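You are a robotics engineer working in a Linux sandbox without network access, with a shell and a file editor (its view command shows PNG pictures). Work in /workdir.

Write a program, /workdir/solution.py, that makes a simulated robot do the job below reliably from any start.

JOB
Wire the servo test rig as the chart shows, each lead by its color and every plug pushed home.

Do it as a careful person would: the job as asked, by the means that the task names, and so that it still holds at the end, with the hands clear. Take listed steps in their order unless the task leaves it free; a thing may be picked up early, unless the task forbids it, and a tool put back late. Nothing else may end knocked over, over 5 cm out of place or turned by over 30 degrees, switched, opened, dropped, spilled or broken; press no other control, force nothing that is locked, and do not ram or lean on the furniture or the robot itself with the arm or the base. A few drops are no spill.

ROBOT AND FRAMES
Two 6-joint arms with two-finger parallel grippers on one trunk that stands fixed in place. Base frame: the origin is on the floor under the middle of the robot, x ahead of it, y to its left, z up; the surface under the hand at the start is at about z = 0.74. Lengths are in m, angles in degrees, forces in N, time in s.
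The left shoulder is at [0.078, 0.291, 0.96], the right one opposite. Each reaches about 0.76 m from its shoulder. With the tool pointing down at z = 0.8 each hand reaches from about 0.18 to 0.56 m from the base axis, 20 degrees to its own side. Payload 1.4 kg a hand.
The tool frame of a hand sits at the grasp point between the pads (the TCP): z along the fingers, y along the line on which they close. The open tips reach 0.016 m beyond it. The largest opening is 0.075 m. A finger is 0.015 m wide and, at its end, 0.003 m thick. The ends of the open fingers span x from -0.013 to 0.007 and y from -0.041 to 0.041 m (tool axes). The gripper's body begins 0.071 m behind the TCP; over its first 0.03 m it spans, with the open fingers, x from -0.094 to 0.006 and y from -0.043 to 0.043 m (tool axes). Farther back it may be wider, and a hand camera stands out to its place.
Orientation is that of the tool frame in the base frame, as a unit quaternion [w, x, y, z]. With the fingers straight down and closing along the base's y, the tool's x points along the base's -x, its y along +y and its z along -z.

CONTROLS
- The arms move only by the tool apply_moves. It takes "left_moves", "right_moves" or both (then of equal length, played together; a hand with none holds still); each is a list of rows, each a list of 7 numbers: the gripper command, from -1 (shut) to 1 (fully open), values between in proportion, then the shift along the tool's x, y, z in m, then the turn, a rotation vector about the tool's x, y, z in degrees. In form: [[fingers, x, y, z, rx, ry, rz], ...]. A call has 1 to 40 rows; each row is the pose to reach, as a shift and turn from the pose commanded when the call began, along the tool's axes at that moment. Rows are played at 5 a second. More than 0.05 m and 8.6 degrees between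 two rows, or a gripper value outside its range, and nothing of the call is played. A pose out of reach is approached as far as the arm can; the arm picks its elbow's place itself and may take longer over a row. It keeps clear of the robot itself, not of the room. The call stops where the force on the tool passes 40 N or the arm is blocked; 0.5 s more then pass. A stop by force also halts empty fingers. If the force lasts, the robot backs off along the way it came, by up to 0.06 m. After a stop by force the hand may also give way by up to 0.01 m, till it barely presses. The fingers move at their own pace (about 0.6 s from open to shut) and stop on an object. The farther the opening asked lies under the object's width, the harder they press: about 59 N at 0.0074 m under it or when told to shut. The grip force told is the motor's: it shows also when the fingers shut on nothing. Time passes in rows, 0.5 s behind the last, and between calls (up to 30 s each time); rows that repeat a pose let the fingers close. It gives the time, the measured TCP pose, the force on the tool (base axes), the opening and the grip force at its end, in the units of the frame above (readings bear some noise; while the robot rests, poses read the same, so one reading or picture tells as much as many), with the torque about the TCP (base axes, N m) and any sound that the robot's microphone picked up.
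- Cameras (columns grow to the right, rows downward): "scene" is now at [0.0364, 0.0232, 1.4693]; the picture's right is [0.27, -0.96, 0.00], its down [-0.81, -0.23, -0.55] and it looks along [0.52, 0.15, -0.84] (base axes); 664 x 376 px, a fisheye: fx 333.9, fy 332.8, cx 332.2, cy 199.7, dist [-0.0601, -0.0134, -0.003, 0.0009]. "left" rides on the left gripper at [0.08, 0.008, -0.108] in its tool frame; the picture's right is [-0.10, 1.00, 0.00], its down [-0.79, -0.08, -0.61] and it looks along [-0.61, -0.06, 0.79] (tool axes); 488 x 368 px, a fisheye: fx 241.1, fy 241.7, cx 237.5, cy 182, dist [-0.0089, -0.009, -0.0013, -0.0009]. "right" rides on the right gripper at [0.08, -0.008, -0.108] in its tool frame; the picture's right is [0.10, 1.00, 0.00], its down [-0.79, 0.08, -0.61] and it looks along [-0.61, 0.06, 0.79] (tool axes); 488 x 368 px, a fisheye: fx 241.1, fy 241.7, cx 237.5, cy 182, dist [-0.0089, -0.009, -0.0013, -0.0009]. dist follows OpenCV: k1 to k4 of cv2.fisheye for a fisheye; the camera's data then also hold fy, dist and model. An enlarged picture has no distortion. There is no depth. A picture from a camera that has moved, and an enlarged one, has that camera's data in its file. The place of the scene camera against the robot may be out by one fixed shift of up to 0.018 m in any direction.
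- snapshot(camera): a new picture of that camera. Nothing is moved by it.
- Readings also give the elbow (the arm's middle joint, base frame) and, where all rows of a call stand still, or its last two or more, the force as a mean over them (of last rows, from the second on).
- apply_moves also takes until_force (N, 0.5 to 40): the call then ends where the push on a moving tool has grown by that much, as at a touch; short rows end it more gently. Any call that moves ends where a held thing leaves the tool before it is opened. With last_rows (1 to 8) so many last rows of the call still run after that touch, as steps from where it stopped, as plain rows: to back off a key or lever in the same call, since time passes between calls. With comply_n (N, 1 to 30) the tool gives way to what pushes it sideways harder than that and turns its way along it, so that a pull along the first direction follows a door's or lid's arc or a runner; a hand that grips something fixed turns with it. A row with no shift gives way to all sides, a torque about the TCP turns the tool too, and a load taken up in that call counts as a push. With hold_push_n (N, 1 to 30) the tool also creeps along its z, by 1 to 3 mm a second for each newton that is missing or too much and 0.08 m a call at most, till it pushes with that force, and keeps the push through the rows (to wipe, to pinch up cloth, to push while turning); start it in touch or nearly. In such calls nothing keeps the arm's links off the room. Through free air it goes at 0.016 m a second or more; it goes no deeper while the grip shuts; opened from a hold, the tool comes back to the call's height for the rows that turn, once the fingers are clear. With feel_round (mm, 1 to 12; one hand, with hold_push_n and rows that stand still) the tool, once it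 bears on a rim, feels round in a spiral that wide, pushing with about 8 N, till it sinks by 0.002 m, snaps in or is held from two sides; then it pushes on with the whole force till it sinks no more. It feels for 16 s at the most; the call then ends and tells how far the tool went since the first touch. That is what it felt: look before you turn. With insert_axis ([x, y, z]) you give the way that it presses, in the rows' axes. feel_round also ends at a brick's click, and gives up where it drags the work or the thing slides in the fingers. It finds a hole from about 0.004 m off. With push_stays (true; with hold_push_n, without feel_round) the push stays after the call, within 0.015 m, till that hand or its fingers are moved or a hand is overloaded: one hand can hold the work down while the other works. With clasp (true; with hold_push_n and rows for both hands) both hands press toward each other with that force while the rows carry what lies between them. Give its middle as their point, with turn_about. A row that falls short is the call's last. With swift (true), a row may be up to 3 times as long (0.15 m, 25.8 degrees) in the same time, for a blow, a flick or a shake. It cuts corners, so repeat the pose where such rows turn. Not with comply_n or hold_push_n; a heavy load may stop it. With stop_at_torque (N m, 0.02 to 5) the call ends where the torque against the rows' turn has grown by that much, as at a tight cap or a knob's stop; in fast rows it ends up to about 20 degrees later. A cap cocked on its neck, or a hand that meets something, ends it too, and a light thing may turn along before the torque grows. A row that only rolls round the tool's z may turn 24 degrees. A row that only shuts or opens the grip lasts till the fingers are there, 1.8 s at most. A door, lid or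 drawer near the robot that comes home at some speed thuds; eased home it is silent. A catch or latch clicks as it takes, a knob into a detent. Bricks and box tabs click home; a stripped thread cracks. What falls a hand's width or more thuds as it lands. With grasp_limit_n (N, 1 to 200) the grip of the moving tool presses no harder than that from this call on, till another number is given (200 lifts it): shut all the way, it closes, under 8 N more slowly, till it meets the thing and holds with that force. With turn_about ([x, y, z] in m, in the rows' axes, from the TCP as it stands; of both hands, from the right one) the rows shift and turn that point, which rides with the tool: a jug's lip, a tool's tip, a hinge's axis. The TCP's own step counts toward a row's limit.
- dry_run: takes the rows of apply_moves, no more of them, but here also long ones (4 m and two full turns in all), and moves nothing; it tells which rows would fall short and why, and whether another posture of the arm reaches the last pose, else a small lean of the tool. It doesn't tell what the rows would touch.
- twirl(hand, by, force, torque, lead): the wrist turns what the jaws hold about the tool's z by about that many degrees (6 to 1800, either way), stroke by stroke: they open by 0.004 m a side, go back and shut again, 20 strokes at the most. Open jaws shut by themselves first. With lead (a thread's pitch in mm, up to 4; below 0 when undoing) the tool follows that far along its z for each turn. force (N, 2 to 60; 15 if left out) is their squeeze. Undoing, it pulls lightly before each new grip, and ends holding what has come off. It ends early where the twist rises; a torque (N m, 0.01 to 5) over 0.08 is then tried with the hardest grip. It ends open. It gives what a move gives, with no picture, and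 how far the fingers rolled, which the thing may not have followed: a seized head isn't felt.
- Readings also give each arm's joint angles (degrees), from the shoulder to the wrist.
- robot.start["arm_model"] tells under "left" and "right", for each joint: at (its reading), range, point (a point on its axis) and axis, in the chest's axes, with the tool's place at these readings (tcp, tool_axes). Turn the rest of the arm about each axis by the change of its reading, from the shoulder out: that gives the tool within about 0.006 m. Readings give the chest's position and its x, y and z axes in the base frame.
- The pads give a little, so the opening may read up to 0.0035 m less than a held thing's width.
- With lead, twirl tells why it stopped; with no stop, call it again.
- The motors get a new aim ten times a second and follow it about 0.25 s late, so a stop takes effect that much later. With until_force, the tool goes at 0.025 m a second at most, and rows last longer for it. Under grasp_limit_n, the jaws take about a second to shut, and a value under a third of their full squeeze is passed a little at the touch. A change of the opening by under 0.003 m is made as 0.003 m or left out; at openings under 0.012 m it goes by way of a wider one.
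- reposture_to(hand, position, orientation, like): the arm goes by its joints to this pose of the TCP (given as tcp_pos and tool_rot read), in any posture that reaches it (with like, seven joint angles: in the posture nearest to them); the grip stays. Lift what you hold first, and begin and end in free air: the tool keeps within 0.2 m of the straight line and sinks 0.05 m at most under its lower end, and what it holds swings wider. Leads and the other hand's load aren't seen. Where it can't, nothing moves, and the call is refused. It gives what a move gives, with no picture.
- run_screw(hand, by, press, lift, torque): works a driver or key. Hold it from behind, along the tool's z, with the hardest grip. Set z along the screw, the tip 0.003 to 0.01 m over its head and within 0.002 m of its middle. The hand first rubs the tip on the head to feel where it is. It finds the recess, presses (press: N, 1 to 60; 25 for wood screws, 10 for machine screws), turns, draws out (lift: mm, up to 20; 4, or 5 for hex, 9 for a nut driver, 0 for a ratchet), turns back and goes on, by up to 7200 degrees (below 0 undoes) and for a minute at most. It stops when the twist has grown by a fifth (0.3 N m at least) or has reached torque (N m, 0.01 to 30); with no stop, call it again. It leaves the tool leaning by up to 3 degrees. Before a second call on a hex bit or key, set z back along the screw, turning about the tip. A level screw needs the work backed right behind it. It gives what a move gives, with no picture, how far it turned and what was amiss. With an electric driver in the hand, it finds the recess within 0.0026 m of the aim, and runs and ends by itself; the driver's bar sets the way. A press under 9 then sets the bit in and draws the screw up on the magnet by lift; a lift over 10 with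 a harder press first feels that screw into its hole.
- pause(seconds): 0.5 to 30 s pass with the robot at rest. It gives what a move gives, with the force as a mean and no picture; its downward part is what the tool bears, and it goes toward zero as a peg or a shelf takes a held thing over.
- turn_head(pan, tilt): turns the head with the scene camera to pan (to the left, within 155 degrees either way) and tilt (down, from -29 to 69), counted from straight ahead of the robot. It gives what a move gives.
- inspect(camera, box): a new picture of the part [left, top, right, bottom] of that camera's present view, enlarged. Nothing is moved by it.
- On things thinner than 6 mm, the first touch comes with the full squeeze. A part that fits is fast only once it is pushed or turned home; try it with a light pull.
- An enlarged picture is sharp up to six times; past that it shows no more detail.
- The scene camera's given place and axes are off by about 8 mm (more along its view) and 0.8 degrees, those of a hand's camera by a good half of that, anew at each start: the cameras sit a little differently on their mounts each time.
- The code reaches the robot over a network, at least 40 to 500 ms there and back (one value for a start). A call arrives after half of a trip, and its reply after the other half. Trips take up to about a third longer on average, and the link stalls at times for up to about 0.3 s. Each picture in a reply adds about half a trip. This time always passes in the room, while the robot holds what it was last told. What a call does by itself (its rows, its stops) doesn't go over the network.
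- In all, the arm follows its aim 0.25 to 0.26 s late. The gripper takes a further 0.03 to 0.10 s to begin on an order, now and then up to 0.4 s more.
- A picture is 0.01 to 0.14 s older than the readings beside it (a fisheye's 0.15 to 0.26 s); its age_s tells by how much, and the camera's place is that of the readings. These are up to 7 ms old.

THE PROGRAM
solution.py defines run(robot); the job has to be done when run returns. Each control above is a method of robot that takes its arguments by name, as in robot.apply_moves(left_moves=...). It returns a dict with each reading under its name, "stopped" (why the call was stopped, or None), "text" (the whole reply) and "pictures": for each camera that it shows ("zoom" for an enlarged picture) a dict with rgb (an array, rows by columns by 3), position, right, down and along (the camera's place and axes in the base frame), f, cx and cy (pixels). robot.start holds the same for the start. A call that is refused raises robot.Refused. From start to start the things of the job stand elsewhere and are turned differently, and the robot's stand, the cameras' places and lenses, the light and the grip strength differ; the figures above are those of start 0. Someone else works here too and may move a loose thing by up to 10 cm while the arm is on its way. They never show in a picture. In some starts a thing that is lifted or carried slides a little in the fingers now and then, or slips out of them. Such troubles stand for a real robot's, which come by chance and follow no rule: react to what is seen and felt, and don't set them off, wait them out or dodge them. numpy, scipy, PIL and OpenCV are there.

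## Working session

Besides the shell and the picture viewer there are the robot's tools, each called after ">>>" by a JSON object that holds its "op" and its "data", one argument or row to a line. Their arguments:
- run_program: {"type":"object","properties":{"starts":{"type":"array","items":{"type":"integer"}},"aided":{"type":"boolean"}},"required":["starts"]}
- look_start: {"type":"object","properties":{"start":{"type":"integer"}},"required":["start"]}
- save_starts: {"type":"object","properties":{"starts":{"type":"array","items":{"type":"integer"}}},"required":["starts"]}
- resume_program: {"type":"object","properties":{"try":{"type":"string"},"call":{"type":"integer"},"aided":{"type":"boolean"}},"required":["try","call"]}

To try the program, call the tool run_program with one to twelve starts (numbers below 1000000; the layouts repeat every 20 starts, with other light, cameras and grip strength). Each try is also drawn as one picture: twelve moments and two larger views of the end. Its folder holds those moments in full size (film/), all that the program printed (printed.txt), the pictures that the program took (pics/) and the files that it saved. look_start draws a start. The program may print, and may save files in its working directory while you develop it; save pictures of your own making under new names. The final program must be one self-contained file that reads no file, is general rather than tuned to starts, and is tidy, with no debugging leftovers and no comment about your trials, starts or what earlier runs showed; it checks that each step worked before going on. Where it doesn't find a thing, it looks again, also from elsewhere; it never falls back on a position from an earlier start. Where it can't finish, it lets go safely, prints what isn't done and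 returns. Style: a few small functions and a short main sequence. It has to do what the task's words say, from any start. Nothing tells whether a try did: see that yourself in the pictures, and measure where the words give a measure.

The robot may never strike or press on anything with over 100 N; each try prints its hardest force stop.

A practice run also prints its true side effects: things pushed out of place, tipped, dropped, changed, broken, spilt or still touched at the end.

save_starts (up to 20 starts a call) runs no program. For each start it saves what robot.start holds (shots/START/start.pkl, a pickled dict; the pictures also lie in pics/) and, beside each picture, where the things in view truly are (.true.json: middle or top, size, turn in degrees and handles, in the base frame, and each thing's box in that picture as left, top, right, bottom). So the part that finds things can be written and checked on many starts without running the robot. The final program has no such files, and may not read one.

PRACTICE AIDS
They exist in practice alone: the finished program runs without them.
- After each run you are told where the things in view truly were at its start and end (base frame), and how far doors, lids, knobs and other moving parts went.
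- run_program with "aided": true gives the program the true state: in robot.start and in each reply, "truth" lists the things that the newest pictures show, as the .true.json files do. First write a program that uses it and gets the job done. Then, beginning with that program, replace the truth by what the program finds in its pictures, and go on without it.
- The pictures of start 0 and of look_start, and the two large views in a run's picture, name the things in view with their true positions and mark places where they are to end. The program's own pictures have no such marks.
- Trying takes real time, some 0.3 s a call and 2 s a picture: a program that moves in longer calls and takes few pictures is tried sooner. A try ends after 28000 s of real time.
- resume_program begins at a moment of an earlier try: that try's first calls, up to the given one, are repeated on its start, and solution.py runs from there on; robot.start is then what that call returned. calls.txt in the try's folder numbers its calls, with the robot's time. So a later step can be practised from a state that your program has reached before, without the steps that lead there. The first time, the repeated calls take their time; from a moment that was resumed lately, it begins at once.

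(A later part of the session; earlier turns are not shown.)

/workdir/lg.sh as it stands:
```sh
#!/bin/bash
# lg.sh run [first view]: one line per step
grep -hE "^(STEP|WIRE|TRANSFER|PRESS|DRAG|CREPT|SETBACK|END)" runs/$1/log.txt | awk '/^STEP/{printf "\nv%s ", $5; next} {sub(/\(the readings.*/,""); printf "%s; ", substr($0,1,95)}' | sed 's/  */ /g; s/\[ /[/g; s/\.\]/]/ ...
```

```bash
cd /workdir && cat src/g_hand.py
```

```text
# ---------------------------------------------------------------- handling plugs

def holding(lean, x):
    """The tool in a plug's frame, leaning so far, with its fingertips at x along the plug."""
    low = np.max(np.array([FINGER_BACK, FINGER[0][1]]) * np.sin(np.radians(lean)))
    return step(x, 0, low - 0.0033) @ leaning(lean) @ step(z=-FINGER[0][0])


HOLD = holding(32, -0.0055)             # for plugging in: the slanting fingers clear the devices
HOLDS = [HOLD] + [step(rz=turn) @ holding(lean, 0) for turn, lean in (
    (0, 8), (np.pi, 32), (np.pi, 8), (0, -18), (np.pi, -18))]
PAD_GIVE = 0.0011
HANG = 0.41                             # the height from which a lead hangs clear of the table


def look_at(arm, plug, hold):
    """Hover over a plug with the fingers half open, and take a picture."""
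    arm.opening = BODY_WIDTH[plug.colour] + 0.018
    above = step(z=0.05) @ plug.pose @ hold
    leans = (0.35, 0.17) if hold[2, 2] > -0.9 else ()
    hover = next((above @ step(ry=lean) for lean in leans if arm.reaches(above @ step(ry=lean))), above)
    arm.move(step(z=0.1) @ hover, hover)
    return arm.look(plug.pose[:3, 3], 24)


def take(arm, colour, place, hold):
    """Bring the fingers round a plug and shut them; gives the tool's pose in its frame."""
    def miss():
        return as_step(inv(unrolled(place)) @ arm.tool @ inv(hold))

    arm.move(step(z=0.025) @ unrolled(place) @ hold)
    height = place[2, 3]
    for count in range(12):
        goal = step(z=0 if count else 0.007) @ unrolled(place) @ hold
        want = arm.joints_for(goal)
        with suppress(Setback):
            arm.approach(want, arm.joints_for(step(z=0.015) @ goal) - want)
        room = np.array([0.002, 0.003, 0.0016, 0.1, 0.1, 0.1]) * (1 + count / 15)
        if count % 4 == 0 or np.all(abs(miss()) < room):
            place = refind_plug(arm.look(place[:3, 3], 16), colour, place, height)
            dev_print('   pick miss', count, miss() * U)  # DEV
            if np.all(abs(miss()) < room):
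                arm.grip(0)
                return step(*miss() * (1, 0, 1, 0, 1, 0)) @ hold        # the pads centre the plug
    raise Setback(f"the fingers do not get round the {colour} plug", 2)


def pick(site, arm, plug, hold):
    """Take hold of a loose plug; the more setbacks its lead has had, the less freely it needs to lie."""
    view, wary = look_at(arm, plug, hold), max(1 - site.setbacks[plug.colour] / 10, 0)
    place, merit = find_plug(view, plug.colour, plug.pose)
    if merit < 0.52 + 0.2 * wary or wary and crossed(view, plug.colour, place, [COLOUR_OF[s] for s in site.seated]):
        raise Setback(f"the {plug.colour} plug does not lie free", 3)
    hold = take(arm, plug.colour, place, hold)
    dev_print('   width', arm.width); dev_truth(arm, plug.colour, arm.tool @ inv(hold))  # DEV
    if abs(arm.width + PAD_GIVE - BODY_WIDTH[plug.colour]) > 0.0012:
        on_side = abs(arm.width + PAD_GIVE - BODY_HEIGHT) < 0.0008
        raise Setback(f"the {plug.colour} plug does not sit right in the fingers", 3 if on_side else 2)
    arm.hold = hold


def pinch(arm, cable, hold):
    """Take hold of a cable, with the fingertips set lightly on the table."""
    arm.opening = 0.03
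    goal = step(z=TABLE_Z - LYING_Z) @ cable.pose @ hold
    arm.move(step(z=0.15) @ goal @ step(ry=-0.2), step(z=0.03) @ goal)
    want = arm.joints_for(goal)
    arm.approach(want, arm.joints_for(step(z=0.015) @ goal) - want)
    arm.grip(0)
    dev_print('   pinched', arm.width, (arm.tool - goal)[:3, 3] * 1000)  # DEV
    if not 0.0015 < arm.width < 0.005:
        raise Setback(f"the {cable.colour} cable is not in the fingers")
    arm.hold = hold


def aloft(site, arm, x, y, height, turn=None):
    """The tool so high over this point of the rig's frame, tipped up as the wrist needs it there.
    It points away from the shoulder, or as near to the given turn as the arm can."""
    place = site.rig @ step(np.clip(x, -0.16, -0.075), y)
    easy = arm.bearing(place)
    poses = [step(*place[:2, 3], TABLE_Z + height, rz=angle) @ leaning(20 + 125 * height)
             for angle in np.linspace(easy if turn is None else turn, easy, 7)]
    return next(filter(arm.reaches, poses), poses[-1])


def aloft_near(site, arm, x, y, height, turn=None):
    """The same, moved along the row towards the shoulder as far as the arm needs."""
    poses = (aloft(site, arm, x, nearer, height, turn) for nearer in np.linspace(y, site.local(step(*arm.pivots[0]))[1], 9))
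    return next(filter(arm.reaches, poses), aloft(site, arm, x, y, height))


def carry(site, arm, goal):
    """Take the tool to a pose near by, just over the cables; the lead's other end stays where it is."""
    here, there = (np.minimum(site.local(place), (-0.11, np.inf)) for place in (arm.tool, goal))
    arm.move(step(z=0.03) @ arm.tool, aloft(site, arm, *0.8 * here + 0.2 * there, 0.11),
             aloft(site, arm, *there, 0.11), step(z=0.03) @ goal, goal, stride=0.025)


def hoist(site, arm, foot):
    """Lift a lead till it hangs free, over the place where its other end lies."""
    x, y = site.local(foot)
    arm.glide(step(z=0.06) @ arm.tool, aloft_near(site, arm, x + 0.025, y, HANG, 0), stride=0.02)
    if arm.width < 0.0015:
        raise Setback("the lead has slipped out")


def landing(site, arm, spot, aside):
    """The way down to a spot for a hanging lead, whose other end is to touch down so far to the spot's left.
    Drawn a little back and aside, that end falls over the way that the cable is bent, and lies flat."""
    y = site.local(spot)[1]
    return [aloft(site, arm, x, y + share * aside, height, heading(spot)) for x, share, height in (
        (-0.08, 1, HANG), (-0.08, 1, 0.37), (-0.115, 0.6, 0.32), (-0.125, 0.3, 0.2), (-0.105, 0, 0.08))]


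def land(site, arm, spot, aside):
    above, *down = landing(site, arm, spot, aside)
    arm.glide(above)
    dev_hang(site, arm, spot, aside, above)  # DEV
    arm.glide(*down, stride=0.015)


def lay_down(site, arm):
    """Lower the held plug onto the table, clear of the devices; nearer to the shoulder if the arm needs that."""
    plug = arm.tool @ inv(arm.hold)
    x, y, z = plug[:3, 3] + site.rig[:3, 0] * min(-0.07 - site.local(plug)[0], 0)
    easier = np.array([0.38 - x, arm.pivots[0, 1] / 2 - y, -heading(arm.tool @ inv(HOLD))])
    for dx, dy, turn in np.outer((0, 0.15, 0.4, 1), easier):
        above, near, down = (step(x + dx, y + dy, height, rz=heading(plug) + turn) @ arm.hold
                             for height in (z, LYING_Z + 0.008, LYING_Z - 0.002))
        with suppress(Setback):
            if arm.reaches(down):
                arm.move(above, near, stride=0.02)
                arm.move(down, stride=0.004)
        if (arm.tool @ inv(arm.hold))[2, 3] < LYING_Z + 0.015 or arm.width < 0.0015:
            return


def let_go(site, arm):
    """Lay down what the hand holds, draw the fingers out along themselves, and park the arm."""
    if arm.hold is not None and arm.width > 0.0015:
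        lay_down(site, arm)
        dev_print('   laid', (arm.tool @ inv(arm.hold))[:3, 3] * 1000)  # DEV
    arm.hold = None
    with suppress(Setback):
        arm.grip(min(arm.width + 0.012, FULL_OPENING))
    with suppress(Setback):
        arm.move(step(z=0.005) @ arm.tool @ step(z=-0.03), stride=0.015)
    for _ in range(3):
        x, y = site.local(arm.tool)
        up = step(z=0.11) @ arm.tool @ step(ry=-0.2)
        with suppress(Setback):
            arm.move(up if arm.reaches(up) else aloft_near(site, arm, min(x, -0.11), y, 0.17))
        if arm.park():
            return


def over_table(site, arm, socket):
    """Two poses in front of a socket where the camera sees a held plug against the table."""
    places = [(site.home(socket) @ step(-back, 0, 0.04), lean) for back, lean in ((0.125, 10), (0.1, 4))]
    return [step(*place[:3, 3], rz=arm.bearing(place) / 2) @ leaning(lean) for place, lean in places]


class Insertion:
    """A held plug on its way into a socket."""
    SWING = np.radians(1.5)          # the last millimetres are a swing of the wrist alone

    def __init__(self, site, arm, socket):
        self.site, self.arm, self.socket, self.rig = site, arm, socket, site.rig
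        self.colour = COLOUR_OF[socket]
        self.pin = PIN_LENGTH[self.colour]

    @property
    def mouth(self):
        return self.rig @ step(y=SOCKET_Y[self.socket])

    @property
    def tip(self):
        """The pin's tip in the tool's frame."""
        return inv(self.arm.hold) @ step(x=BODY_LENGTH / 2 + self.pin)

    @property
    def depth(self):
        return self.offset(self.arm.q)[0]

    def tool_at(self, offset):
        """The tool's pose that puts the pin's tip at this offset from the socket's mouth."""
        return self.mouth @ step(*offset) @ inv(self.tip)

    def offset(self, q):
        """The pin's tip from the socket's mouth at these motor angles."""
        return (inv(self.mouth) @ self.arm.forward(q + self.arm.zero_error)[0] @ self.tip)[:3, 3]

    def check_hold(self):
        """See how the plug sits in the fingers, against two backgrounds."""
        arm, views = self.arm, []
        for goal in over_table(self.site, arm, self.socket):
            arm.move(goal)
            views.append(arm.look(transform(arm.tool @ inv(arm.hold), (0, 0, 0)), 15))
        if arm.width < 0.01:
            raise Setback(f"the {self.colour} plug has slipped out")
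        hold = find_hold(views, self.colour, arm.hold)
        dev_print('   hold', as_step(hold @ inv(HOLD)) * U, arm.width); dev_truth(arm, self.colour, arm.tool @ inv(hold))  # DEV
        if np.any(abs(as_step(hold @ inv(HOLD))) > (0.007, 0.003, 0.005, 0.1, 0.17, 0.1)):
            raise Setback(f"the {self.colour} plug has slid in the fingers")
        arm.hold = hold

    def hidden(self, view):
        """The part of the picture that fingers and plugs cover."""
        box = lattice(np.eye(4), (1, 1, 1), 2)
        body, pin = box * (0.017, 0.009, 0.0075), box * (0.001, 0.006, 0.004)
        held = np.r_[transform(inv(self.arm.hold), body), transform(self.tip, pin)]
        seated = [box * (0.016, 0.008, 0.0065) + (-0.016, SOCKET_Y[socket], 0) for socket in self.site.seated]
        hand = cv2.dilate(view.outline(view.tool, finger_solids(view.width) + [held]), np.ones((7, 7)))
        return hand | view.outline(self.rig, seated)

    def look(self):
        """Find the socket anew."""
        view = self.arm.look(transform(self.arm.tool @ self.tip, (-0.01, 0, 0)), 23)
        hidden = self.hidden(view)
        rig, count = fit_rig(view, self.rig, (0.002, 0.004), (0.003, 0.002, 0.001, 0.001), hidden)
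        better = sight_rig(view, self.rig, 0.005, hidden, max(count, 4) + 4)
        if better is not None: dev_print('   BETTER', as_step(inv(rig @ step(y=SOCKET_Y[self.socket])) @ better @ step(y=SOCKET_Y[self.socket])) * U)  # DEV
        self.rig = better if better is not None else rig if count >= 4 else self.rig
        dev_print('   tip', self.offset(self.arm.q) * 1000); dev_rig(view, self.rig, self.colour, self.arm.tool @ inv(self.arm.hold), self.socket)  # DEV

    def face(self):
        """Go in front of the socket and find the rig on the way."""
        for back, up in ((0.06, 0.015), (0.03, 0.003)):
            self.arm.move(self.tool_at((-back, 0, up)))
            view = self.arm.look(self.arm.tool[:3, 3], 36)
            seen = sight_rig(view, self.rig, 0.01 if self.rig is self.site.rig else 0.005, self.hidden(view), 7)
            self.rig = self.rig if seen is None else seen
            dev_rig(view, self.rig, self.colour, self.arm.tool @ inv(self.arm.hold), self.socket)  # DEV
        if self.rig is self.site.rig:
            raise Setback("the sockets do not show")

    def touch(self):
        """The motor angles at which the wrist's swing brings the pin to the plate."""
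        swing = self.SWING * np.eye(6)[Arm.WRIST]
        near, far = self.offset(self.arm.q - swing)[0], self.depth
        return self.arm.q + swing * far / (near - far)

    def stand_off(self, aim, swing):
        """Stand so that a swing of this size would bring the pin to a point of the plate."""
        want, home = self.arm.joints_for(self.tool_at((0, *aim))), self.site.home(self.socket)
        back = np.subtract(*(self.arm.joints_for(home @ step(x) @ HOLD) for x in (-0.03, -0.01)))
        want[Arm.WRIST] += swing
        back[Arm.WRIST] = self.SWING
        self.arm.approach(want, back)
        dev_print('   line', np.degrees(want - self.arm.q), 'hit', self.offset(self.touch())[1:] * 1000)  # DEV

    def swing(self, beyond):
        """Swing the pin to the plate, and aim so many radians farther; gives the point that it meets."""
        arm, touch = self.arm, self.touch()
        point, end = self.offset(touch), arm.q_aim + touch - arm.q - beyond * np.eye(6)[Arm.WRIST]
        arm.play(list(np.linspace(arm.q_aim, end, 4)[1:]))
        dev_print('   swung to', point * 1000)  # DEV
        return point

    def feel_plate(self):
        """Touch the plate above the hole. That tells the pin's distance from the camera, which no picture does."""
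        self.stand_off((0, 0.008), 2 * self.SWING)
        self.swing(1.7 * self.SWING)
        self.look()
        dev_print('   FELT', self.arm.side, self.colour, self.offset(self.arm.q) * 1000)  # DEV
        ray = (self.tip - self.arm.mount)[:3, 3]
        ray *= self.depth / (inv(self.mouth) @ self.arm.tool)[0, :3].dot(ray)
        if norm(ray) > 0.009:
            raise Setback(f"the {self.colour} plug does not meet the plate")
        self.arm.hold = self.arm.hold @ step(*ray)

    def line_up(self, aim):
        """Stand so that the swing will meet this point of the plate."""
        def good():
            return np.all(abs(self.offset(self.touch())[1:] - aim) < np.array([0.0006, 0.0008]) * (1 + count / 10))

        for count in range(15):
            self.stand_off(aim, self.SWING)
            if good():
                self.look()
                if good():
                    return
        raise Setback(f"the {self.colour} plug does not line up")

    def pressing(self, offset, force):
        """Motor aims with which the soft joints press the pin straight in."""
        q = self.arm.joints_for(self.tool_at(offset))
        tool, jac = self.arm.forward(q + self.arm.zero_error)
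        push, lever = force * self.rig[:3, 0], transform(self.mouth, offset) - tool[:3, 3]
        way = np.sign(self.arm.joints_for(self.tool_at(np.add(offset, (0.002, 0, 0)))) - q)
        return q + jac.T @ np.r_[push, np.cross(lever, push)] / Arm.STIFFNESS + 0.7 * way * Arm.FRICTION

    def press(self, start, most):
        """Press the pin on from there, harder and harder, and ease off; tells whether the plug snapped home."""
        arm, (x, y, z) = self.arm, np.minimum(start, self.pin)
        ramp = [(np.interp(force, (2, most), (x, self.pin + 0.002)), force) for force in np.arange(2, most + 1, 2)]
        ramp += [ramp[-1], (self.pin, 0.6 * most), (self.pin, 0.3 * most), (self.pin, 2)]
        arm.snapped = False
        with suppress(Setback):
            arm.play([self.pressing((x, y, z), force) for x, force in ramp])
        dev_print('   pressed', most, self.offset(arm.q) * 1000, arm.snapped); dev_truth(arm, self.colour, arm.tool @ inv(arm.hold))  # DEV
        self.look()
        dev_print('   RESULT', arm.side, self.colour, self.socket, most, arm.snapped, 'aim', start[1:] * 1000, 'end', (self.offset(arm.q) - (self.pin, 0, 0)) * 1000)  # DEV
        return arm.snapped

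    def press_home(self, start):
        """Press; where the pin sticks in the hole, it tells how the plug is tilted: set that right and press again."""
        if self.press(start, 26):
            return True
        for _ in range(2):
            depth, _, rise = self.offset(self.arm.q)
            if not 0.003 < depth < self.pin + 0.003 or abs(rise) > 0.005:
                break
            self.arm.hold = nodding(-np.clip(rise / 0.035, -0.08, 0.08)) @ self.arm.hold
            if self.press(self.offset(self.arm.q), 30):
                return True
        return False

    def draw_back(self):
        """Pull the pin straight off the plate, or out of the socket."""
        x, y, z = self.offset(self.arm.q)
        pulls = [(0.004, 4), (0.01, 8)] + [(0.01, 14), (0.015, 14)] * int(x > 0.003) + [(0.02, 8)]
        self.arm.play([self.pressing((x - back, y, z), -force) for back, force in pulls])
        self.arm.move(self.tool_at((-0.05, y, z + 0.01)))


def plug_in(site, arm, socket):
    """Put the plug that is held in front of a socket into it, till it snaps home."""
    job = Insertion(site, arm, socket)
    site.wired.discard(socket)
    for aim in ((0, 0.0003), (0, 0.0003), (0, 0.0018), (0, -0.0012)):
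        job.check_hold()
        job.face()
        job.feel_plate()
        job.line_up(aim)
        if job.press_home(job.swing(0.3 * job.SWING)):
            site.wired.add(socket)
            arm.hold = None
            return
        job.draw_back()
    raise Setback(f"the {job.colour} plug does not go in")


def pull_out(site, arm, socket):
    """Take hold of a plug that sits in its socket, and draw it out."""
    job = Insertion(site, arm, socket)
    plug = Plug(job.colour, site.home(socket) @ step(x=-0.002), 1)
    place, _ = find_plug(look_at(arm, plug, HOLD), plug.colour, plug.pose)
    if np.any(abs(as_step(inv(site.home(socket)) @ place)) > (0.018, 0.007, 0.01, 0.3, 0.3, 0.2)):
        raise Setback(f"the {job.colour} plug is not in its socket")
    arm.hold = take(arm, job.colour, place, step(x=-0.001) @ HOLD)
    job.look()
    site.wired.discard(socket)
    job.draw_back()
```

```bash
cd /workdir && cat src/h_plan.py src/z_dev.py src/x_drop.py
```

```text
# ---------------------------------------------------------------- ways to move a lead

def ends_of(site, colour):
    """This lead's loose plugs from left to right."""
    return sorted((plug for plug in site.loose if plug.colour == colour), key=lambda plug: -site.local(plug.pose)[1])


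def partner_of(site, plug):
    return next((other for other in ends_of(site, plug.colour) if other is not plug), None)


def failed(site, plug):
    """How often it has failed to move this plug from where it lies."""
    return sum(other.colour == plug.colour and apart(other.pose, plug.pose) < 0.025 for other in site.failures)


def crowding(site, place, colour, wanted):
    """How much less room than is wanted the other leads leave a plug here."""
    return max(wanted - site.room(place, set(CHART) - {colour}), 0)


def on_table(site, x, y, turn=0.0):
    return site.rig @ step(x, y, LYING_Z - SOCKET_Z, rz=turn)


def can_hold(site, arm, place, hold):
    """Whether an arm can take a plug here, even if it lies a little otherwise than it seems to."""
    others = [step(*shift) @ place @ step(rz=turn) @ hold for shift, turn in (
        ((0, 0, 0.055), 0), ((-0.012, 0.005, 0), 0.1), ((-0.012, -0.005, 0), -0.1))]
    return site.clears(place @ hold) and arm.reaches(place @ hold, *others)


def takers(site, socket):
    """The arms that can press a plug into this socket, the best first; after many setbacks, the other one."""
    home = site.home(socket)
    needed = [step(x, y, z) @ home @ HOLD for x, z in ((0.012, 0), (0, 0.055), (-0.08, 0.015)) for y in (-0.01, 0.01)]
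    arms = [arm for arm in site.arms if arm.reaches(*needed, *over_table(site, arm, socket))]
    arms.sort(key=lambda arm: abs(arm.bearing(home)))
    return arms[::-1] if site.setbacks[COLOUR_OF[socket]] // 4 % 2 else arms


def must_hang(site, plug, goal):
    """Whether the lead has to be hoisted: its other end is neither in a socket nor lies handy near the goal."""
    partner = partner_of(site, plug)
    if site.seated & set(CHART[plug.colour]):
        return False
    return partner is None or failed(site, partner) >= 3 or apart(partner.pose, goal) > 0.24


def side_of(site, plug):
    """1 if the cable bends to this plug's left, else -1. Where that is in doubt, both are tried in turn."""
    partner, turns = partner_of(site, plug), (-1) ** site.resets[plug.colour]
    if partner is None:
        return turns
    return (1 if (inv(plug.pose) @ partner.pose)[1, 3] > 0 else -1) * (turns if failed(site, partner) >= 3 else 1)


def touchdowns(site, colour, y, side):
    """How far aside of y a hanging lead's other end may touch down, with a cost for what it would lie on."""
    return sorted((10 * crowding(site, on_table(site, -0.105, y + side * lies, side * 0.6), colour, 0.04)
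                   + abs(aside - 0.11) / 2 + (abs(y + side * lies) > 0.55), side * aside)
                  for aside, lies in ((0.06, 0.1), (0.09, 0.11), (0.12, 0.12), (0.16, 0.145), (0.2, 0.175)))


def can_land(site, arm, spot, aside):
    """Whether the arm can lay a lead out so, without turning its other end towards the table's edge."""
    poses = landing(site, arm, spot, aside)
    return arm.reaches(*poses) and all(-0.7 < np.sign(aside) * heading(tool @ inv(leaning(0))) < 0.3 for tool in poses)


def touchdown(site, arm, colour, spot, side):
    """The best of the touchdowns that this arm can make, or None."""
    options = touchdowns(site, colour, site.local(spot)[1], side)
    return next((option for option in options if can_land(site, arm, spot, option[1])), None)


def free_spots(site, plug, y):
    """Poses near y to lay this plug at, with their costs, the best first: on bare table, within its cable's reach."""
    others = [other.pose for other in site.loose if other is not plug]
    ends = [site.home(socket) for socket in site.seated & set(CHART[plug.colour])]
    spots = []
    for place in product((-0.075, -0.095, -0.125, -0.155), np.arange(-0.54, 0.541, 0.02)):
        spot = on_table(site, *place)
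        cost = apart(spot, on_table(site, -0.095, y)) + 10 * crowding(site, spot, plug.colour, 0.03)
        if must_hang(site, plug, spot):
            cost += 0.02 + 0.3 * touchdowns(site, plug.colour, place[1], side_of(site, plug))[0][0]
        else:
            cost += 3 * max(0.02 - site.room(spot, [plug.colour]), 0)
        if all(apart(spot, other) > 0.05 for other in others) and all(apart(spot, end) < 0.3 for end in ends):
            spots += [(cost + 0.05 * abs(turn), spot @ step(rz=turn)) for turn in (0, 0.5, -0.5, 1, -1, 1.5, -1.5)]
    return sorted(spots, key=lambda entry: entry[0])[:600]


def transfer(site, plug, y, arms):
    """Lay a plug near y, so that one of these arms can then pick it up for plugging in."""
    spots, side, ways = free_spots(site, plug, y), side_of(site, plug), []
    usable = cache(lambda index: any(can_hold(site, arm, spots[index][1], HOLD) for arm in arms))
    for arm, (rank, hold) in product(site.arms, enumerate(HOLDS)):
        for index, (cost, spot) in enumerate(spots if can_hold(site, arm, plug.pose, hold) else []):
            hangs = must_hang(site, plug, spot)
            if hangs and hold[0, 0] > 0 or not usable(index) or not can_hold(site, arm, spot, hold):
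                continue
            down = touchdown(site, arm, plug.colour, spot, side) if hangs else (0, 0)
            if down:
                ways.append((cost + 0.03 * rank + 0.03 * abs(arm.bearing(plug.pose)), arm, hold, spot, down[1]))
                break
    if not ways:
        raise Setback(f"no hand can move the {plug.colour} plug", 3)
    _, arm, hold, spot, aside = sorted(ways, key=lambda way: way[0])[failed(site, plug) % len(ways)]
    dev_print('TRANSFER', plug.colour, site.local(plug.pose) * 1000, '->', site.local(spot) * 1000, round(np.degrees(heading(spot))), arm.side, [h is hold for h in HOLDS].index(True), aside)  # DEV
    with site.using(arm):
        pick(site, arm, plug, hold)
        bring(site, arm, plug, spot, aside, step(z=0.012) @ spot @ arm.hold)


def bring(site, arm, plug, spot, aside, goal):
    """Take a plug that was just picked to a goal over this spot; with a touchdown aside, by way of a hoist."""
    if not aside:
        return carry(site, arm, goal)
    partner = partner_of(site, plug)
    site.resets[plug.colour] += partner is None or failed(site, partner) >= 3
    hoist(site, arm, (partner or plug).pose)
    site.forget(plug.colour)
    land(site, arm, spot, aside)
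    arm.move(goal, stride=0.02)


def landing_before(site, arm, socket, side):
    """The cost, spot and touchdown for laying a lead out in front of a socket, or None.
    The spot may lie off the socket, so that the other end keeps clear of the next lead."""
    ways = []
    for off in (0, 0.025, 0.05):
        spot = on_table(site, -0.095, SOCKET_Y[socket] - side * off)
        if down := touchdown(site, arm, COLOUR_OF[socket], spot, side):
            ways.append((down[0] + off, spot, down[1]))
    return min(ways, key=lambda way: way[0], default=None)


def direct_way(site, plug, socket):
    """The arm, cost, spot and touchdown for taking a plug straight to its socket, or None."""
    for arm in takers(site, socket):
        if can_hold(site, arm, plug.pose, HOLD):
            hangs = must_hang(site, plug, site.home(socket))
            if way := landing_before(site, arm, socket, side_of(site, plug)) if hangs else (0, None, 0):
                return arm, *way
    return None


def wire(site, plug, socket):
    """Bring a plug into its socket, or to where the socket's arm can take it."""
    site.begun, way = plug.colour, direct_way(site, plug, socket)
    if way is None or failed(site, plug) % 3 == 2:
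        return transfer(site, plug, SOCKET_Y[socket], takers(site, socket))
    arm, _, spot, aside = way
    dev_print('WIRE', plug.colour, site.local(plug.pose) * 1000, '->', socket, arm.side, 'bearing', round(np.degrees(arm.bearing(site.home(socket)))), aside, aside and round((site.local(spot)[1] - SOCKET_Y[socket]) * 1000))  # DEV
    with site.using(arm):
        pick(site, arm, plug, HOLD)
        bring(site, arm, plug, spot, aside, over_table(site, arm, socket)[0])
        plug_in(site, arm, socket)


def rewire(site, plug, socket):
    """Pull a plug out and put it in anew. If its lead's other end is loose, the lead is laid out anew on the way."""
    other = sum(CHART[plug.colour]) - socket
    side = np.sign(other - socket) * -(-1) ** site.resets[plug.colour]
    for arm in takers(site, socket)[:1]:
        dev_print('PRESS', plug.colour, socket, arm.side)  # DEV
        with site.using(arm):
            pull_out(site, arm, socket)
            if other not in site.seated and (way := landing_before(site, arm, socket, side)):
                site.resets[plug.colour] += 1
                hoist(site, arm, way[1])
                site.forget(plug.colour)
                land(site, arm, *way[1:])
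            plug_in(site, arm, socket)


def clear_stretch(site, colour, plug):
    """A stretch of cable that lies by itself behind this plug, given as a plug's pose along it; or None.
    For a plug that does not show, the stretch lies far from the lead's other end."""
    cells, stretches = site.MAP[site.distance[colour] == 0][:, :2], []
    for middle in cells[::2]:
        round_about = cells[norm(cells - middle, axis=1) < 0.016]
        if len(round_about) > 10 and -0.26 < middle[0] < -0.06:
            (across, along), axes = np.linalg.eigh(np.cov(round_about.T))
            cable = Plug(colour, on_table(site, *round_about.mean(0), np.arctan2(axes[1, 1], axes[0, 1])), 1)
            clear = min([apart(cable.pose, end) for end in site.ends(colour)], default=1)
            off = apart(cable.pose, plug.pose @ step(x=-0.065)) if plug else -clear
            if across < along / 8 and clear > 0.045:
                stretches.append((off + 10 * crowding(site, cable.pose, colour, 0.02) + failed(site, cable) / 30, cable))
    return min(stretches, key=lambda entry: entry[0], default=(0, None))[1]


def drag(site, cable, plug):
    """Draw a plug that cannot be taken over the table by its cable: clear of other leads and of its own other end."""
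    others = [end for end in site.ends(plug.colour) if end is not plug.pose]

    def cost(shift):
        place, pushed = shift @ plug.pose, shift[:3, 3].dot((plug.pose - cable.pose)[:3, 3]) > 0.002
        ploughs = max(crowding(site, step(*share * shift[:3, 3]) @ cable.pose, plug.colour, 0.02) for share in (0.3, 0.6, 1))
        return (5 * crowding(site, place, plug.colour, 0.035) + 5 * ploughs + 0.1 * pushed + abs(site.local(place)[0] + 0.12) / 2
                + sum(abs(apart(place, end) - 0.15) for end in others) + (abs(site.local(place)[1]) > 0.54))

    shifts = sorted((step(0.08 * np.cos(angle), 0.08 * np.sin(angle)) for angle in np.arange(12) * np.pi / 6), key=cost)
    arms = sorted(site.arms, key=lambda arm: abs(arm.bearing(cable.pose)))
    for shift, hold, arm, flip in product(shifts[:6], (HOLDS[1], HOLDS[4]), arms, (0, np.pi)):
        place = cable.pose @ step(rz=flip)
        if can_hold(site, arm, step(z=TABLE_Z - LYING_Z) @ place, hold) and can_hold(site, arm, shift @ place, hold):
            dev_print('DRAG', cable.colour, site.local(plug.pose) * 1000, 'at', site.local(cable.pose) * 1000, 'by', shift[:2, 3] * 1000, arm.side)  # DEV
            with site.using(arm):
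                pinch(arm, cable._replace(pose=place), hold)
                site.resets[plug.colour] += 1
                return arm.move(step(z=0.012) @ place @ hold, step(z=0.012) @ shift @ place @ hold, stride=0.012)
    raise Setback(f"no hand can take the {cable.colour} cable", 3)


# ---------------------------------------------------------------- what to do next

Step = namedtuple("Step", "cost action plug target")


def span_of(site, colour):
    """The least and the greatest y of a lead's loose plugs."""
    sides = [site.local(plug.pose)[1] for plug in ends_of(site, colour)]
    return np.array([min(sides), max(sides)])


def untouched(site):
    """The leads that lie on the table with neither end in a socket, from right to left."""
    leads = [colour for colour in CHART if ends_of(site, colour) and not site.seated & set(CHART[colour])]
    return sorted(leads, key=lambda colour: span_of(site, colour).mean())


def covers(site, colour):
    """How far other leads reach under where this one will lie."""
    left, right = SOCKET_Y[list(CHART[colour])] + (0.02, -0.02)
    spans = [span_of(site, other) + (-0.02, 0.02) for other in untouched(site) if other != colour]
    return sum(max(min(left, high) - max(right, low), 0) for low, high in spans)


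def parking(site, colour):
    """Where a lead's plugs go, outer first, if it is the outermost, has to wait, and lies in another's way."""
    row = untouched(site)
    way = (row[-1:] == [colour]) - (row[:1] == [colour])
    edge = max((way * SOCKET_Y[socket] for other in row if other != colour for socket in CHART[other]), default=0)
    if edge < 0.3 or covers(site, colour) < 0.02 or min(way * span_of(site, colour)) > edge + 0.05:
        return []
    *outer, inner = ends_of(site, colour)[::way]
    if outer and way * site.local(outer[0].pose)[1] > edge + 0.12:
        return [(inner, way * (edge + 0.08)), (outer[0], way * (edge + 0.19))]
    return [(plug, way * (edge + 0.16)) for plug in outer] + [(inner, way * (edge + 0.08))]


def urgency(site, colour):
    """Finish what is begun; then make room at the table's ends; then take the lead that covers least."""
    if colour == site.begun or site.seated & set(CHART[colour]):
        rank = 0
    elif colour not in untouched(site):
        rank = 4
    elif parking(site, colour):
        rank = 1
    else:
        trip = abs(SOCKET_Y[list(CHART[colour])].mean() - span_of(site, colour).mean())
        rank = 2 + 10 * covers(site, colour) + 2 * trip
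    return rank + site.setbacks[colour] // 8 * 3


def wiring(site, colour):
    """A step for each loose plug of a lead. The end that has farther to go leads, so that the cable makes no loop."""
    sockets = [socket for socket in CHART[colour] if socket not in site.seated]
    for plug, socket in zip(ends_of(site, colour), sockets):
        trails = (SOCKET_Y[sockets].mean() > span_of(site, colour).mean()) != (socket == sockets[0])
        way = direct_way(site, plug, socket)
        if must_hang(site, plug, site.home(socket)):
            yield Step(0.05 * trails + (way[1] if way else 0.25) + 4 * crowding(site, plug.pose, colour, 0.03),
                       wire, plug, socket)
        else:
            yield Step(0.7 * trails, wire, plug, socket)


def steps_for(site, colour):
    """What can be done for a lead: move a loose plug; failing that, take it by its cable or by a seated plug."""
    seated = site.seated & set(CHART[colour])
    steps = [Step(0.9 if socket in site.wired else -1, rewire, Plug(colour, site.home(socket), 1), socket)
             for socket in seated if len(seated) == 1 or socket not in site.wired]
    parked = [] if colour == site.begun or colour not in untouched(site) else parking(site, colour)
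    steps += [Step(0.5 * order, partial(transfer, arms=site.arms), *move) for order, move in enumerate(parked)]
    steps += [] if parked else wiring(site, colour)
    stuck = [plug for plug in ends_of(site, colour) if failed(site, plug) >= 3] + [None] * (len(site.ends(colour)) < 2)
    for plug in stuck:
        if cable := clear_stretch(site, colour, plug):
            steps.append(Step(0.95 if site.resets[colour] % 3 == 2 else 0.85, drag, cable, plug or cable))
    return steps


def next_step(site):
    for colour in sorted({COLOUR_OF[socket] for socket in site.undone}, key=lambda colour: urgency(site, colour)):
        steps = steps_for(site, colour) if site.setbacks[colour] < 24 else []
        if steps:
            return min(steps, key=lambda one: one.cost + failed(site, one.plug) // 3)
    return None


def look_ahead(site):
    """Survey the table and choose the next step; where a plug is missed, the hands' cameras look for it too."""
    views = site.scene_views()
    site.survey(views)
    todo = next_step(site)
    colours = [todo.plug.colour] if todo else [COLOUR_OF[socket] for socket in site.undone]
    if any(len(site.ends(colour)) < 2 for colour in colours):
        site.survey(views + site.hand_views())
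        todo = next_step(site)
    return todo


def wire_rig(site):
    """Look, take a step and look again, till every plug is home; gives the sockets where that is not so."""
    for steps_left in range(90, -1, -1):
        dev_step(site)  # DEV
        todo = look_ahead(site)
        if todo is None or not steps_left:
            return site.undone
        try:
            todo.action(site, todo.plug, todo.target)
        except Setback as setback:
            dev_print('SETBACK', todo.plug.colour, setback)  # DEV
            site.setbacks[todo.plug.colour] += 1
            site.failures += [todo.plug] * setback.weight
        if sum(site.setbacks.values()) > 20 or steps_left < 40: return site.undone  # DEV


def run(robot):
    try:
        undone = wire_rig(Site(robot))
    except Setback as setback:
        print("Not done:", setback)
        return
    for socket in undone:
        print(f"Not done: no {COLOUR_OF[socket]} plug is home in socket {socket + 1} from the left")
    if not undone:
        print("All twelve plugs have snapped home and are seen in their sockets.")


# DEV helpers
import pickle, time
np.set_printoptions(precision=2, suppress=True, linewidth=200)
DEV = dict(views=[], tag='')
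LOG = []
U = np.array([1000, 1000, 1000, 57.3, 57.3, 57.3])
def dev_print(*a):
    if not LOG: LOG.append(open('log.txt', 'w'))
    print(*a, file=LOG[0], flush=True)
def dev_move(arm):
    r = arm.reply
    extra = [l for l in r['text'].split('\n') if not l.startswith(('left_', 'right_', 'chest', 'head', 'time_s', 'left joints', 'right joints', 'stops so'))]
    if extra: dev_print('   !!', arm.side, r['time_s'], extra)
    DEV['time'] = r['time_s']
def dev_view(arm, view):
    view.n = len(DEV['views'])
    d = dict(view.__dict__); d['rgb'] = cv2.imencode('.jpg', view.rgb.astype(np.uint8), [cv2.IMWRITE_JPEG_QUALITY, 98, cv2.IMWRITE_JPEG_SAMPLING_FACTOR, cv2.IMWRITE_JPEG_SAMPLING_FACTOR_444])[1]
    if arm is not None: d.update(side=arm.side, mount=arm.mount, zero=arm.zero_error, truth=arm.reply.get('truth'))
    d['tag'] = DEV['tag']; d['rig'] = DEV.get('rig'); d['time'] = DEV.get('time')
    DEV['views'].append(d)
def dev_plug(view, colour, plug, kind, score, share):
    dev_print('   %s #%d %s score %.2f share %.2f' % (kind, view.n, colour, score, share), plug[:3, 3] * 1000, as_step(step(rz=-heading(plug)) @ plug)[3:5] * 57.3, '%.1f' % np.degrees(heading(plug)))
    if view.n < len(DEV['views']): DEV['views'][view.n].update(plug=plug, colour=colour, kind=kind, dev=view.dev)
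def dev_rig(view, rig, colour, plug, socket):
    if view.n < len(DEV['views']): DEV['views'][view.n].update(seen=rig, plug=plug, colour=colour, kind='rig', socket=socket)
def dev_approach(arm, want, way, back):
    DEV.setdefault('appr', []).append((arm.side, DEV.get('time'), want, way, back, arm.q_aim, arm.q, arm.opening))
def dev_truth(arm, colour, plug):
    ts = [t for t in arm.reply.get('truth') or [] if t['name'] == colour + ' plug']
    if ts:
        t = min(ts, key=lambda t: norm(plug[:3, 3] - t['centre']))
        dev_print('   truth', np.array(t['centre']) * 1000, t['yaw'] + 90, t['tilt'], 'believed', transform(plug, ((PIN_LENGTH[colour] - SLEEVE_LENGTH) / 2, 0, 0)) * 1000)
def dev_step(site):
    dev_print('STEP t', DEV.get('time'), 'view', len(DEV['views']), 'wired', sorted(site.wired))
def dev_dump(): pickle.dump(DEV['views'], open('views.pkl', 'wb')); pickle.dump(DEV.get('appr'), open('appr.pkl', 'wb'))
_run = run
def run(robot):
    try:
        _run(robot)
    finally:
        dev_print('END t', DEV.get('time'))
        dev_dump()
def dev_hang(site, arm, spot, aside, above):
    dev_print('   LAND', arm.side, site.local(spot) * 1000, 'aside', round(aside * 1000), 'heading', round(np.degrees(heading(above @ inv(leaning(20 + 125 * HANG))))))


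# stress: drop one hoisted lead, and land the others without an offset
import random
_hoist, _before = hoist, landing_before
def hoist(site, arm, foot):
    rnd = random.Random(int(abs(site.rig[1, 3]) * 1e7))
    DEV['hoists'] = DEV.get('hoists', 0) + 1
    if DEV['hoists'] != rnd.choice((1, 2, 3)):
        return _hoist(site, arm, foot)
    x, y = site.local(foot)
    height = rnd.choice((0.2, 0.3, 0.41))
    arm.glide(step(z=0.06) @ arm.tool, aloft_near(site, arm, x + 0.025, y, height, 0), stride=0.02)
    arm.grip(0.04)
    arm.hold = None
    raise Setback('DROPPED from %.2f' % height)
def touchdowns(site, colour, y, side):
    return sorted((10 * crowding(site, on_table(site, -0.13, y + side * lies, side * 0.5), colour, 0.04)
                   + abs(aside - 0.11) / 2 + (abs(y + side * lies) > 0.55), side * aside)
                  for aside, lies in ((0.06, 0.075), (0.09, 0.09), (0.12, 0.105), (0.16, 0.14), (0.2, 0.175)))
def landing_before(site, arm, socket, side):
    spot = on_table(site, -0.095, SOCKET_Y[socket])
    down = touchdown(site, arm, COLOUR_OF[socket], spot, side)
    return down and (down[0], spot, down[1])
```

```bash
cd /workdir && ls runs | tail -12; for s in 58 46 42; do echo "== $s"; ./lg.sh 029_start$s; done; grep -c CREPT runs/029*/log.txt; grep -h -A3 "^DRAG" runs/029*/log.txt | cut -c1-150 | head -70
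```

```text
028_start75
028_start76
029_start40
029_start42
029_start46
029_start48
029_start49
029_start53
029_start54
029_start57
029_start58
029_start59
== 58

v11 T white [-70 -408] >[-95 -500] 1 r 0 0; 
v17 T white [-68 -359] >[-95 -420] 1 r 0 0; 
v23 T blue [-103 406] >[-95 500] 1 l 0 0; 
v33 T blue [-105 341] >[-95 420] 1 l 0 0; 
v39 W green [-82 -206] >9 r b27 0 0; 
v55 W green [-88 -127] >8 r b33 0 0; 
v68 W red [-90 265] >0 l b24 0 0; 
v82 W red [-71 213] >1 l b16 0 0; 
v95 W yellow [-98 18] >11 r b14 0 0; !! DROPPED from 0.41; 
v101 T yellow [-73 50] >[-125 -120] 58 l 2 0; !! width; 
v111 !! no hand can move the yellow plug; 
v114 !! no hand can move the yellow plug; 
v117 !! no hand can move the yellow plug; 
v120 !! no hand can move the yellow plug; 
v123 !! no hand can move the yellow plug; 
v126 !! no hand can move the yellow plug; 
v129 !! no hand can move the yellow plug; 
v132 !! no hand can move the yellow plug; 
v135 !! no hand can move the yellow plug; 
v138 !! no hand can move the yellow plug; 
v141 !! no hand can move the yellow plug; 
v144 !! no hand can move the yellow plug; 
v147 !! no hand can move the yellow plug; 
v150 !! no hand can move the yellow plug; 
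v153 W orange [-51 -70] >2 l b10 -0 0; 
v170 T orange [-141 139] >[-95 80] 87 l 2 0; 
v175 T orange [-106 115] >[-95 80] 87 l 2 0; 
v182 T orange [-98 126] >[-95 80] 87 l 2 0; 
v188 T orange [-99 139] >[-95 80] 87 l 2 0; 
v194 T orange [-99 136] >[-95 80] 87 l 2 0; 
v200 T orange [-102 131] >[-95 80] 87 l 2 0; 
v206 T orange [-96 140] >[-95 80] 87 l 2 0; 
v212 T orange [-96 139] >[-95 80] 87 l 2 0; 
v218 T orange [-99 132] >[-95 80] 87 l 2 0; 
v224 T orange [-100 134] >[-95 80] 87 l 2 0; 
v230 T orange [-99 136] >[-95 80] 87 l 2 0; 
v236 T orange [-96 139] >[-95 80] 87 l 2 0; 
v243 T orange [-97 126] >[-95 80] 87 l 2 0; 
v249 T orange [-101 130] >[-95 80] 87 l 2 0; 
v255 T orange [-97 132] >[-95 80] 87 l 2 0; 
v261 T orange [-99 126] >[-95 80] 87 l 2 0; 
v267 T orange [-98 137] >[-95 80] 87 l 2 0; 
v273 T orange [-98 136] >[-95 80] 87 l 2 0; 
v279 T orange [-98 137] >[-95 80] 87 l 2 0; 
v285 T orange [-68 162] >[-95 80] 87 l 2 0; 
v294 T orange [-96 120] >[-95 80] 87 l 2 0; 
v302 T orange [-96 135] >[-95 80] 87 l 2 0; 
v308 T orange [-99 133] >[-95 80] 87 l 2 0; 
v314 T orange [-94 139] >[-95 80] 87 l 2 0; 
v320 T orange [-95 141] >[-95 80] 87 l 2 0; 
v326 T orange [-97 139] >[-95 80] 87 l 2 0; 
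v332 T orange [-96 136] >[-95 80] 87 l 2 0; END t 2330.1; 

== 46

v11 T blue [-185 354] >[-95 500] 0 l 1 0; 
v17 T blue [-137 290] >[-95 420] 0 l 0 0; 
v23 T white [-180 -339] >[-95 -500] 0 r 1 0; 
v31 T white [-103 -271] >[-95 -420] 0 r 0 0; 
v37 W green [-217 -210] >8 r b28 0 0; 
v51 !! no hand can move the green plug; 
v54 !! no hand can take the green cable; 
v57 DRAG green [-39 -169] at [-101 -234.06] by [-40 69.28] right; 
v60 !! no hand can move the green plug; 
v63 DRAG green [-59 -134] at [-114 -168.35] by [-80 0] right; 
v66 W green [-116 -178] >9 r b21 0 0; 
v78 T white [-164 -309] >[-95 -500] 0 r 0 0; 
v84 T white [-127 -237] >[-95 -420] 0 r 0 0; 
v94 W red [-74 239] >0 l b17 0 0; 
v107 W red [-92 207] >1 l b8 0 0; 
v120 W yellow [-113 50] >11 r b7 0 0; !! DROPPED from 0.41; 
v127 W yellow [-141 78] >10 r b15 -0 0; !! out of reach; 
v131 T yellow [-141 78] >[-75 -120] 28 l 5 0; !! no fit
v138 !! no hand can move the yellow plug; 
v141 !! no hand can take the yellow cable; 
v144 DRAG yellow [-110 80] at [-114 14.08] by [40 -69.28] left; !! stopped in row 7 (left hand): the force on 
v147 DRAG yellow [-110 80] at [-114 13 ] by [40 -69.28] left; !! stopped in row 7 (left hand): the force on th
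v150 !! no hand can take the yellow cable; 
v153 W orange [-102 -31] >2 l b2 -0 0; !! covered; 
v157 W orange [-133 -90] >4 l b-18 0 0; 
v172 W orange [-106 173] >2 l b2 0 0; 
v186 W blue [-93 417] >7 l b-35 0 0; 
v202 W blue [-95 -51] >6 l b-29 0 0; 
v217 T white [-92 -418] >[-155 20] 0 r 0 -0.12; 
v223 T white [-90 -237] >[-155 20] 0 r 0 -0.09; 
v231 W white [-145 12] >3 l b-8 0 0; 
v246 T white [-170 84] >[-125 -40] 0 l 1 0; 
v252 W white [-126 -40] >5 l b-24 0 0; 
v265 W blue [-30 -241] >7 r b32 0 0; 
v291 !! no hand can move the green plug; 
v294 T green [-61 -328] >[-125 -220] 0 r 4 -0.12; 
v300 W green [-121 -217] >8 r b28 0 0; 
v313 T green [-82 -248] >[-125 -220] -57 r 2 0; 
v324 T green [-119 -236] >[-75 -220] 0 l 0 0; 
v330 W green [-33 -233] >9 r b21 0 0; !! no fit
v339 T green [-35 -234] >[-95 -220] -57 r 5 0; !! is not where it was; 
v343 !! no hand can take the green cable; 
v346 !! no hand can take the green cable; 
v349 DRAG green [-35 -234] at [-88 -100.28] by [-69 -40 ] right; 
v352 DRAG green [-48 -235] at [-95 -203.28] by [-69 -40 ] right; 
v355 W green [-126 -279] >9 r b21 0 0; 
v372 DRAG yellow [-137 77] at [-97 -4.38] by [-69 -40 ] left; 
v375 W yellow [-206 44] >11 r b7 0 0; 
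v390 W yellow [-101 -286] >10 r b15 0 0; 
v403 END t 3384.9; 

== 42

v11 T blue [-157 335] >[-95 480] -1 l 0 0; 
v18 T blue [-171 275] >[-95 420] -1 l 0 0; 
v25 T white [-191 -274] >[-95 -500] -1 r 1 0.12; 
v32 W green [-63 -178] >8 r b22 0 0; 
v45 W green [-50 -245] >9 r b15 0 0; 
v58 W red [-45 305] >0 l b11 0 0; 
v75 W red [-67 246] >1 l b2 0 0; 
v89 W yellow [-94 44] >11 r b0 0 0; !! DROPPED from 0.41; 
v95 W yellow [-113 63] >11 r b0 0 0; 
v111 DRAG yellow [-259 -341.92] at [-259 -341.92] by [80 0] right; !! the yellow cable is not in the fingers; 
v120 DRAG yellow [-260 -342] at [-260 -342] by [80 0] right; !! the yellow cable is not in the fingers; 
v129 DRAG yellow [-260 -342] at [-260 -342] by [80 0] right; !! the yellow cable is not in the fingers; 
v138 PRESS yellow 11 right; !! has slid in the fingers; 
v153 W yellow [-97 -305] >10 r b9 0 0; 
v167 T yellow [-84 -333] >[-125 -360] -1 r 1 0; 
v173 W yellow [-69 -329] >11 r b0 0 0; 
v186 W orange [-130 -47] >2 l b-4 -0 0; 
v199 W orange [-115 108] >4 l b-24 0 0; 
v212 T blue [-93 419] >[-95 -100] -1 l 0 0.12; 
v219 W blue [-100 -96] >7 r b27 0 0; 
v232 W blue [-140 1] >6 r b34 0 0; 
v245 T white [-97 -457] >[-95 140] 28 r 0 -0.12; 
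v251 W white [-104 30] >5 l b-29 0 0; 
v264 W white [-103 143] >3 l b-14 0 0; 
v277 END t 2111.6; 

runs/029_start40/log.txt:0
runs/029_start42/log.txt:0
runs/029_start46/log.txt:0
runs/029_start48/log.txt:0
runs/029_start49/log.txt:0
runs/029_start53/log.txt:0
runs/029_start54/log.txt:0
runs/029_start57/log.txt:0
runs/029_start58/log.txt:0
runs/029_start59/log.txt:0
DRAG yellow [-259.75 -341.92] at [-259.75 -341.92] by [80.  0.] right
   pinched 0.0015 [5.19 0.27 4.15]
SETBACK yellow the yellow cable is not in the fingers
STEP t 926.7 view 120 wired [0, 1, 8, 9, 11]
--
DRAG yellow [-260. -342.] at [-260. -342.] by [80.  0.] right
   pinched 0.0013 [4.88 0.44 4.38]
SETBACK yellow the yellow cable is not in the fingers
STEP t 997.3 view 129 wired [0, 1, 8, 9, 11]
--
DRAG yellow [-260. -342.] at [-260. -342.] by [80.  0.] right
   pinched 0.0013 [ 3.85 -1.13  4.29]
SETBACK yellow the yellow cable is not in the fingers
STEP t 1068.5 view 138 wired [0, 1, 8, 9, 11]
--
DRAG green [ -39. -169.] at [-101.56 -234.06] by [-40.    69.28] right
   pinched 0.0023 [1.74 4.04 5.43]
   laid [378.74 -71.96 746.02]
STEP t 525.8 view 60 wired [8]
--
DRAG green [ -59. -134.] at [-114.59 -168.35] by [-80.   0.] right
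   pinched 0.0023 [4.22 2.74 6.43]
   laid [328.34 -74.9  747.53]
STEP t 581.0 view 66 wired [8]
--
DRAG yellow [-110.   80.] at [-114.64   14.08] by [ 40.   -69.28] left
   !! left 1210.3 ['stopped in row 7 (left hand): the force on the tool passed its limit at 40 N (the readings are from after the stop); the commanded
SETBACK yellow stopped in row 7 (left hand): the force on the tool passed its limit at 40 N (the readings are from after the stop); the commanded pose
STEP t 1218.0 view 147 wired [0, 1, 8, 9]
--
DRAG yellow [-110.   80.] at [-114.53   13.8 ] by [ 40.   -69.28] left
   !! left 1241.7 ['stopped in row 7 (left hand): the force on the tool passed its limit at 40 N (the readings are from after the stop); the commanded
SETBACK yellow stopped in row 7 (left hand): the force on the tool passed its limit at 40 N (the readings are from after the stop); the commanded pose
STEP t 1249.1 view 150 wired [0, 1, 8, 9]
--
DRAG green [ -35. -234.] at [ -88.   -100.28] by [-69.28 -40.  ] right
   pinched 0.0023 [5.04 0.4  9.46]
   laid [381.38 -36.91 750.16]
STEP t 2932.7 view 352 wired [0, 1, 2, 3, 4, 5, 6, 7, 8, 9]
--
DRAG green [ -48. -235.] at [ -95.   -203.28] by [-69.28 -40.  ] right
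   pinched 0.0023 [ 1.65 -1.09  5.6 ]
   laid [ 362.01 -148.25  749.01]
STEP t 2982.6 view 355 wired [0, 1, 2, 3, 4, 5, 6, 7, 8, 9]
--
DRAG yellow [-137.   77.] at [-97.36  -4.38] by [-69.28 -40.  ] left
   pinched 0.0027 [-4.2  -7.52  8.09]
   laid [354.38  52.15 748.1 ]
STEP t 3143.3 view 375 wired [0, 1, 2, 3, 4, 5, 6, 7, 8, 9]
--
DRAG blue [-81. 511.] at [-149.49  471.79] by [ -0. -80.] left
   pinched 0.0026 [-0.76  3.92  9.05]
   laid [367.55 531.16 747.12]
STEP t 1480.5 view 214 wired [0, 1, 2, 4, 8, 9, 10, 11]
--
DRAG blue [-85. 463.] at [-115.57  428.3 ] by [-40.    69.28] left
   pinched 0.0026 [2.29 3.31 8.42]
   laid [363.95 637.26 749.42]
STEP t 1838.3 view 264 wired [0, 1, 2, 4, 8, 9, 10, 11]
--
DRAG blue [-111.  535.] at [-190.31  480.19] by [-80.   0.] left
   pinched 0.0 [ 8.16 -2.24 15.14]
SETBACK blue the blue cable is not in the fingers
STEP t 2480.2 view 345 wired [0, 1, 2, 3, 4, 5, 8, 9, 10, 11]
--
DRAG blue [-122.  540.] at [-167.33  457.63] by [ 40.   -69.28] left
   pinched 0.0022 [-1.87  4.85  8.66]
   laid [386.3  527.87 747.05]
STEP t 2508.8 view 348 wired [0, 1, 2, 3, 4, 5, 8, 9, 10, 11]
--
```

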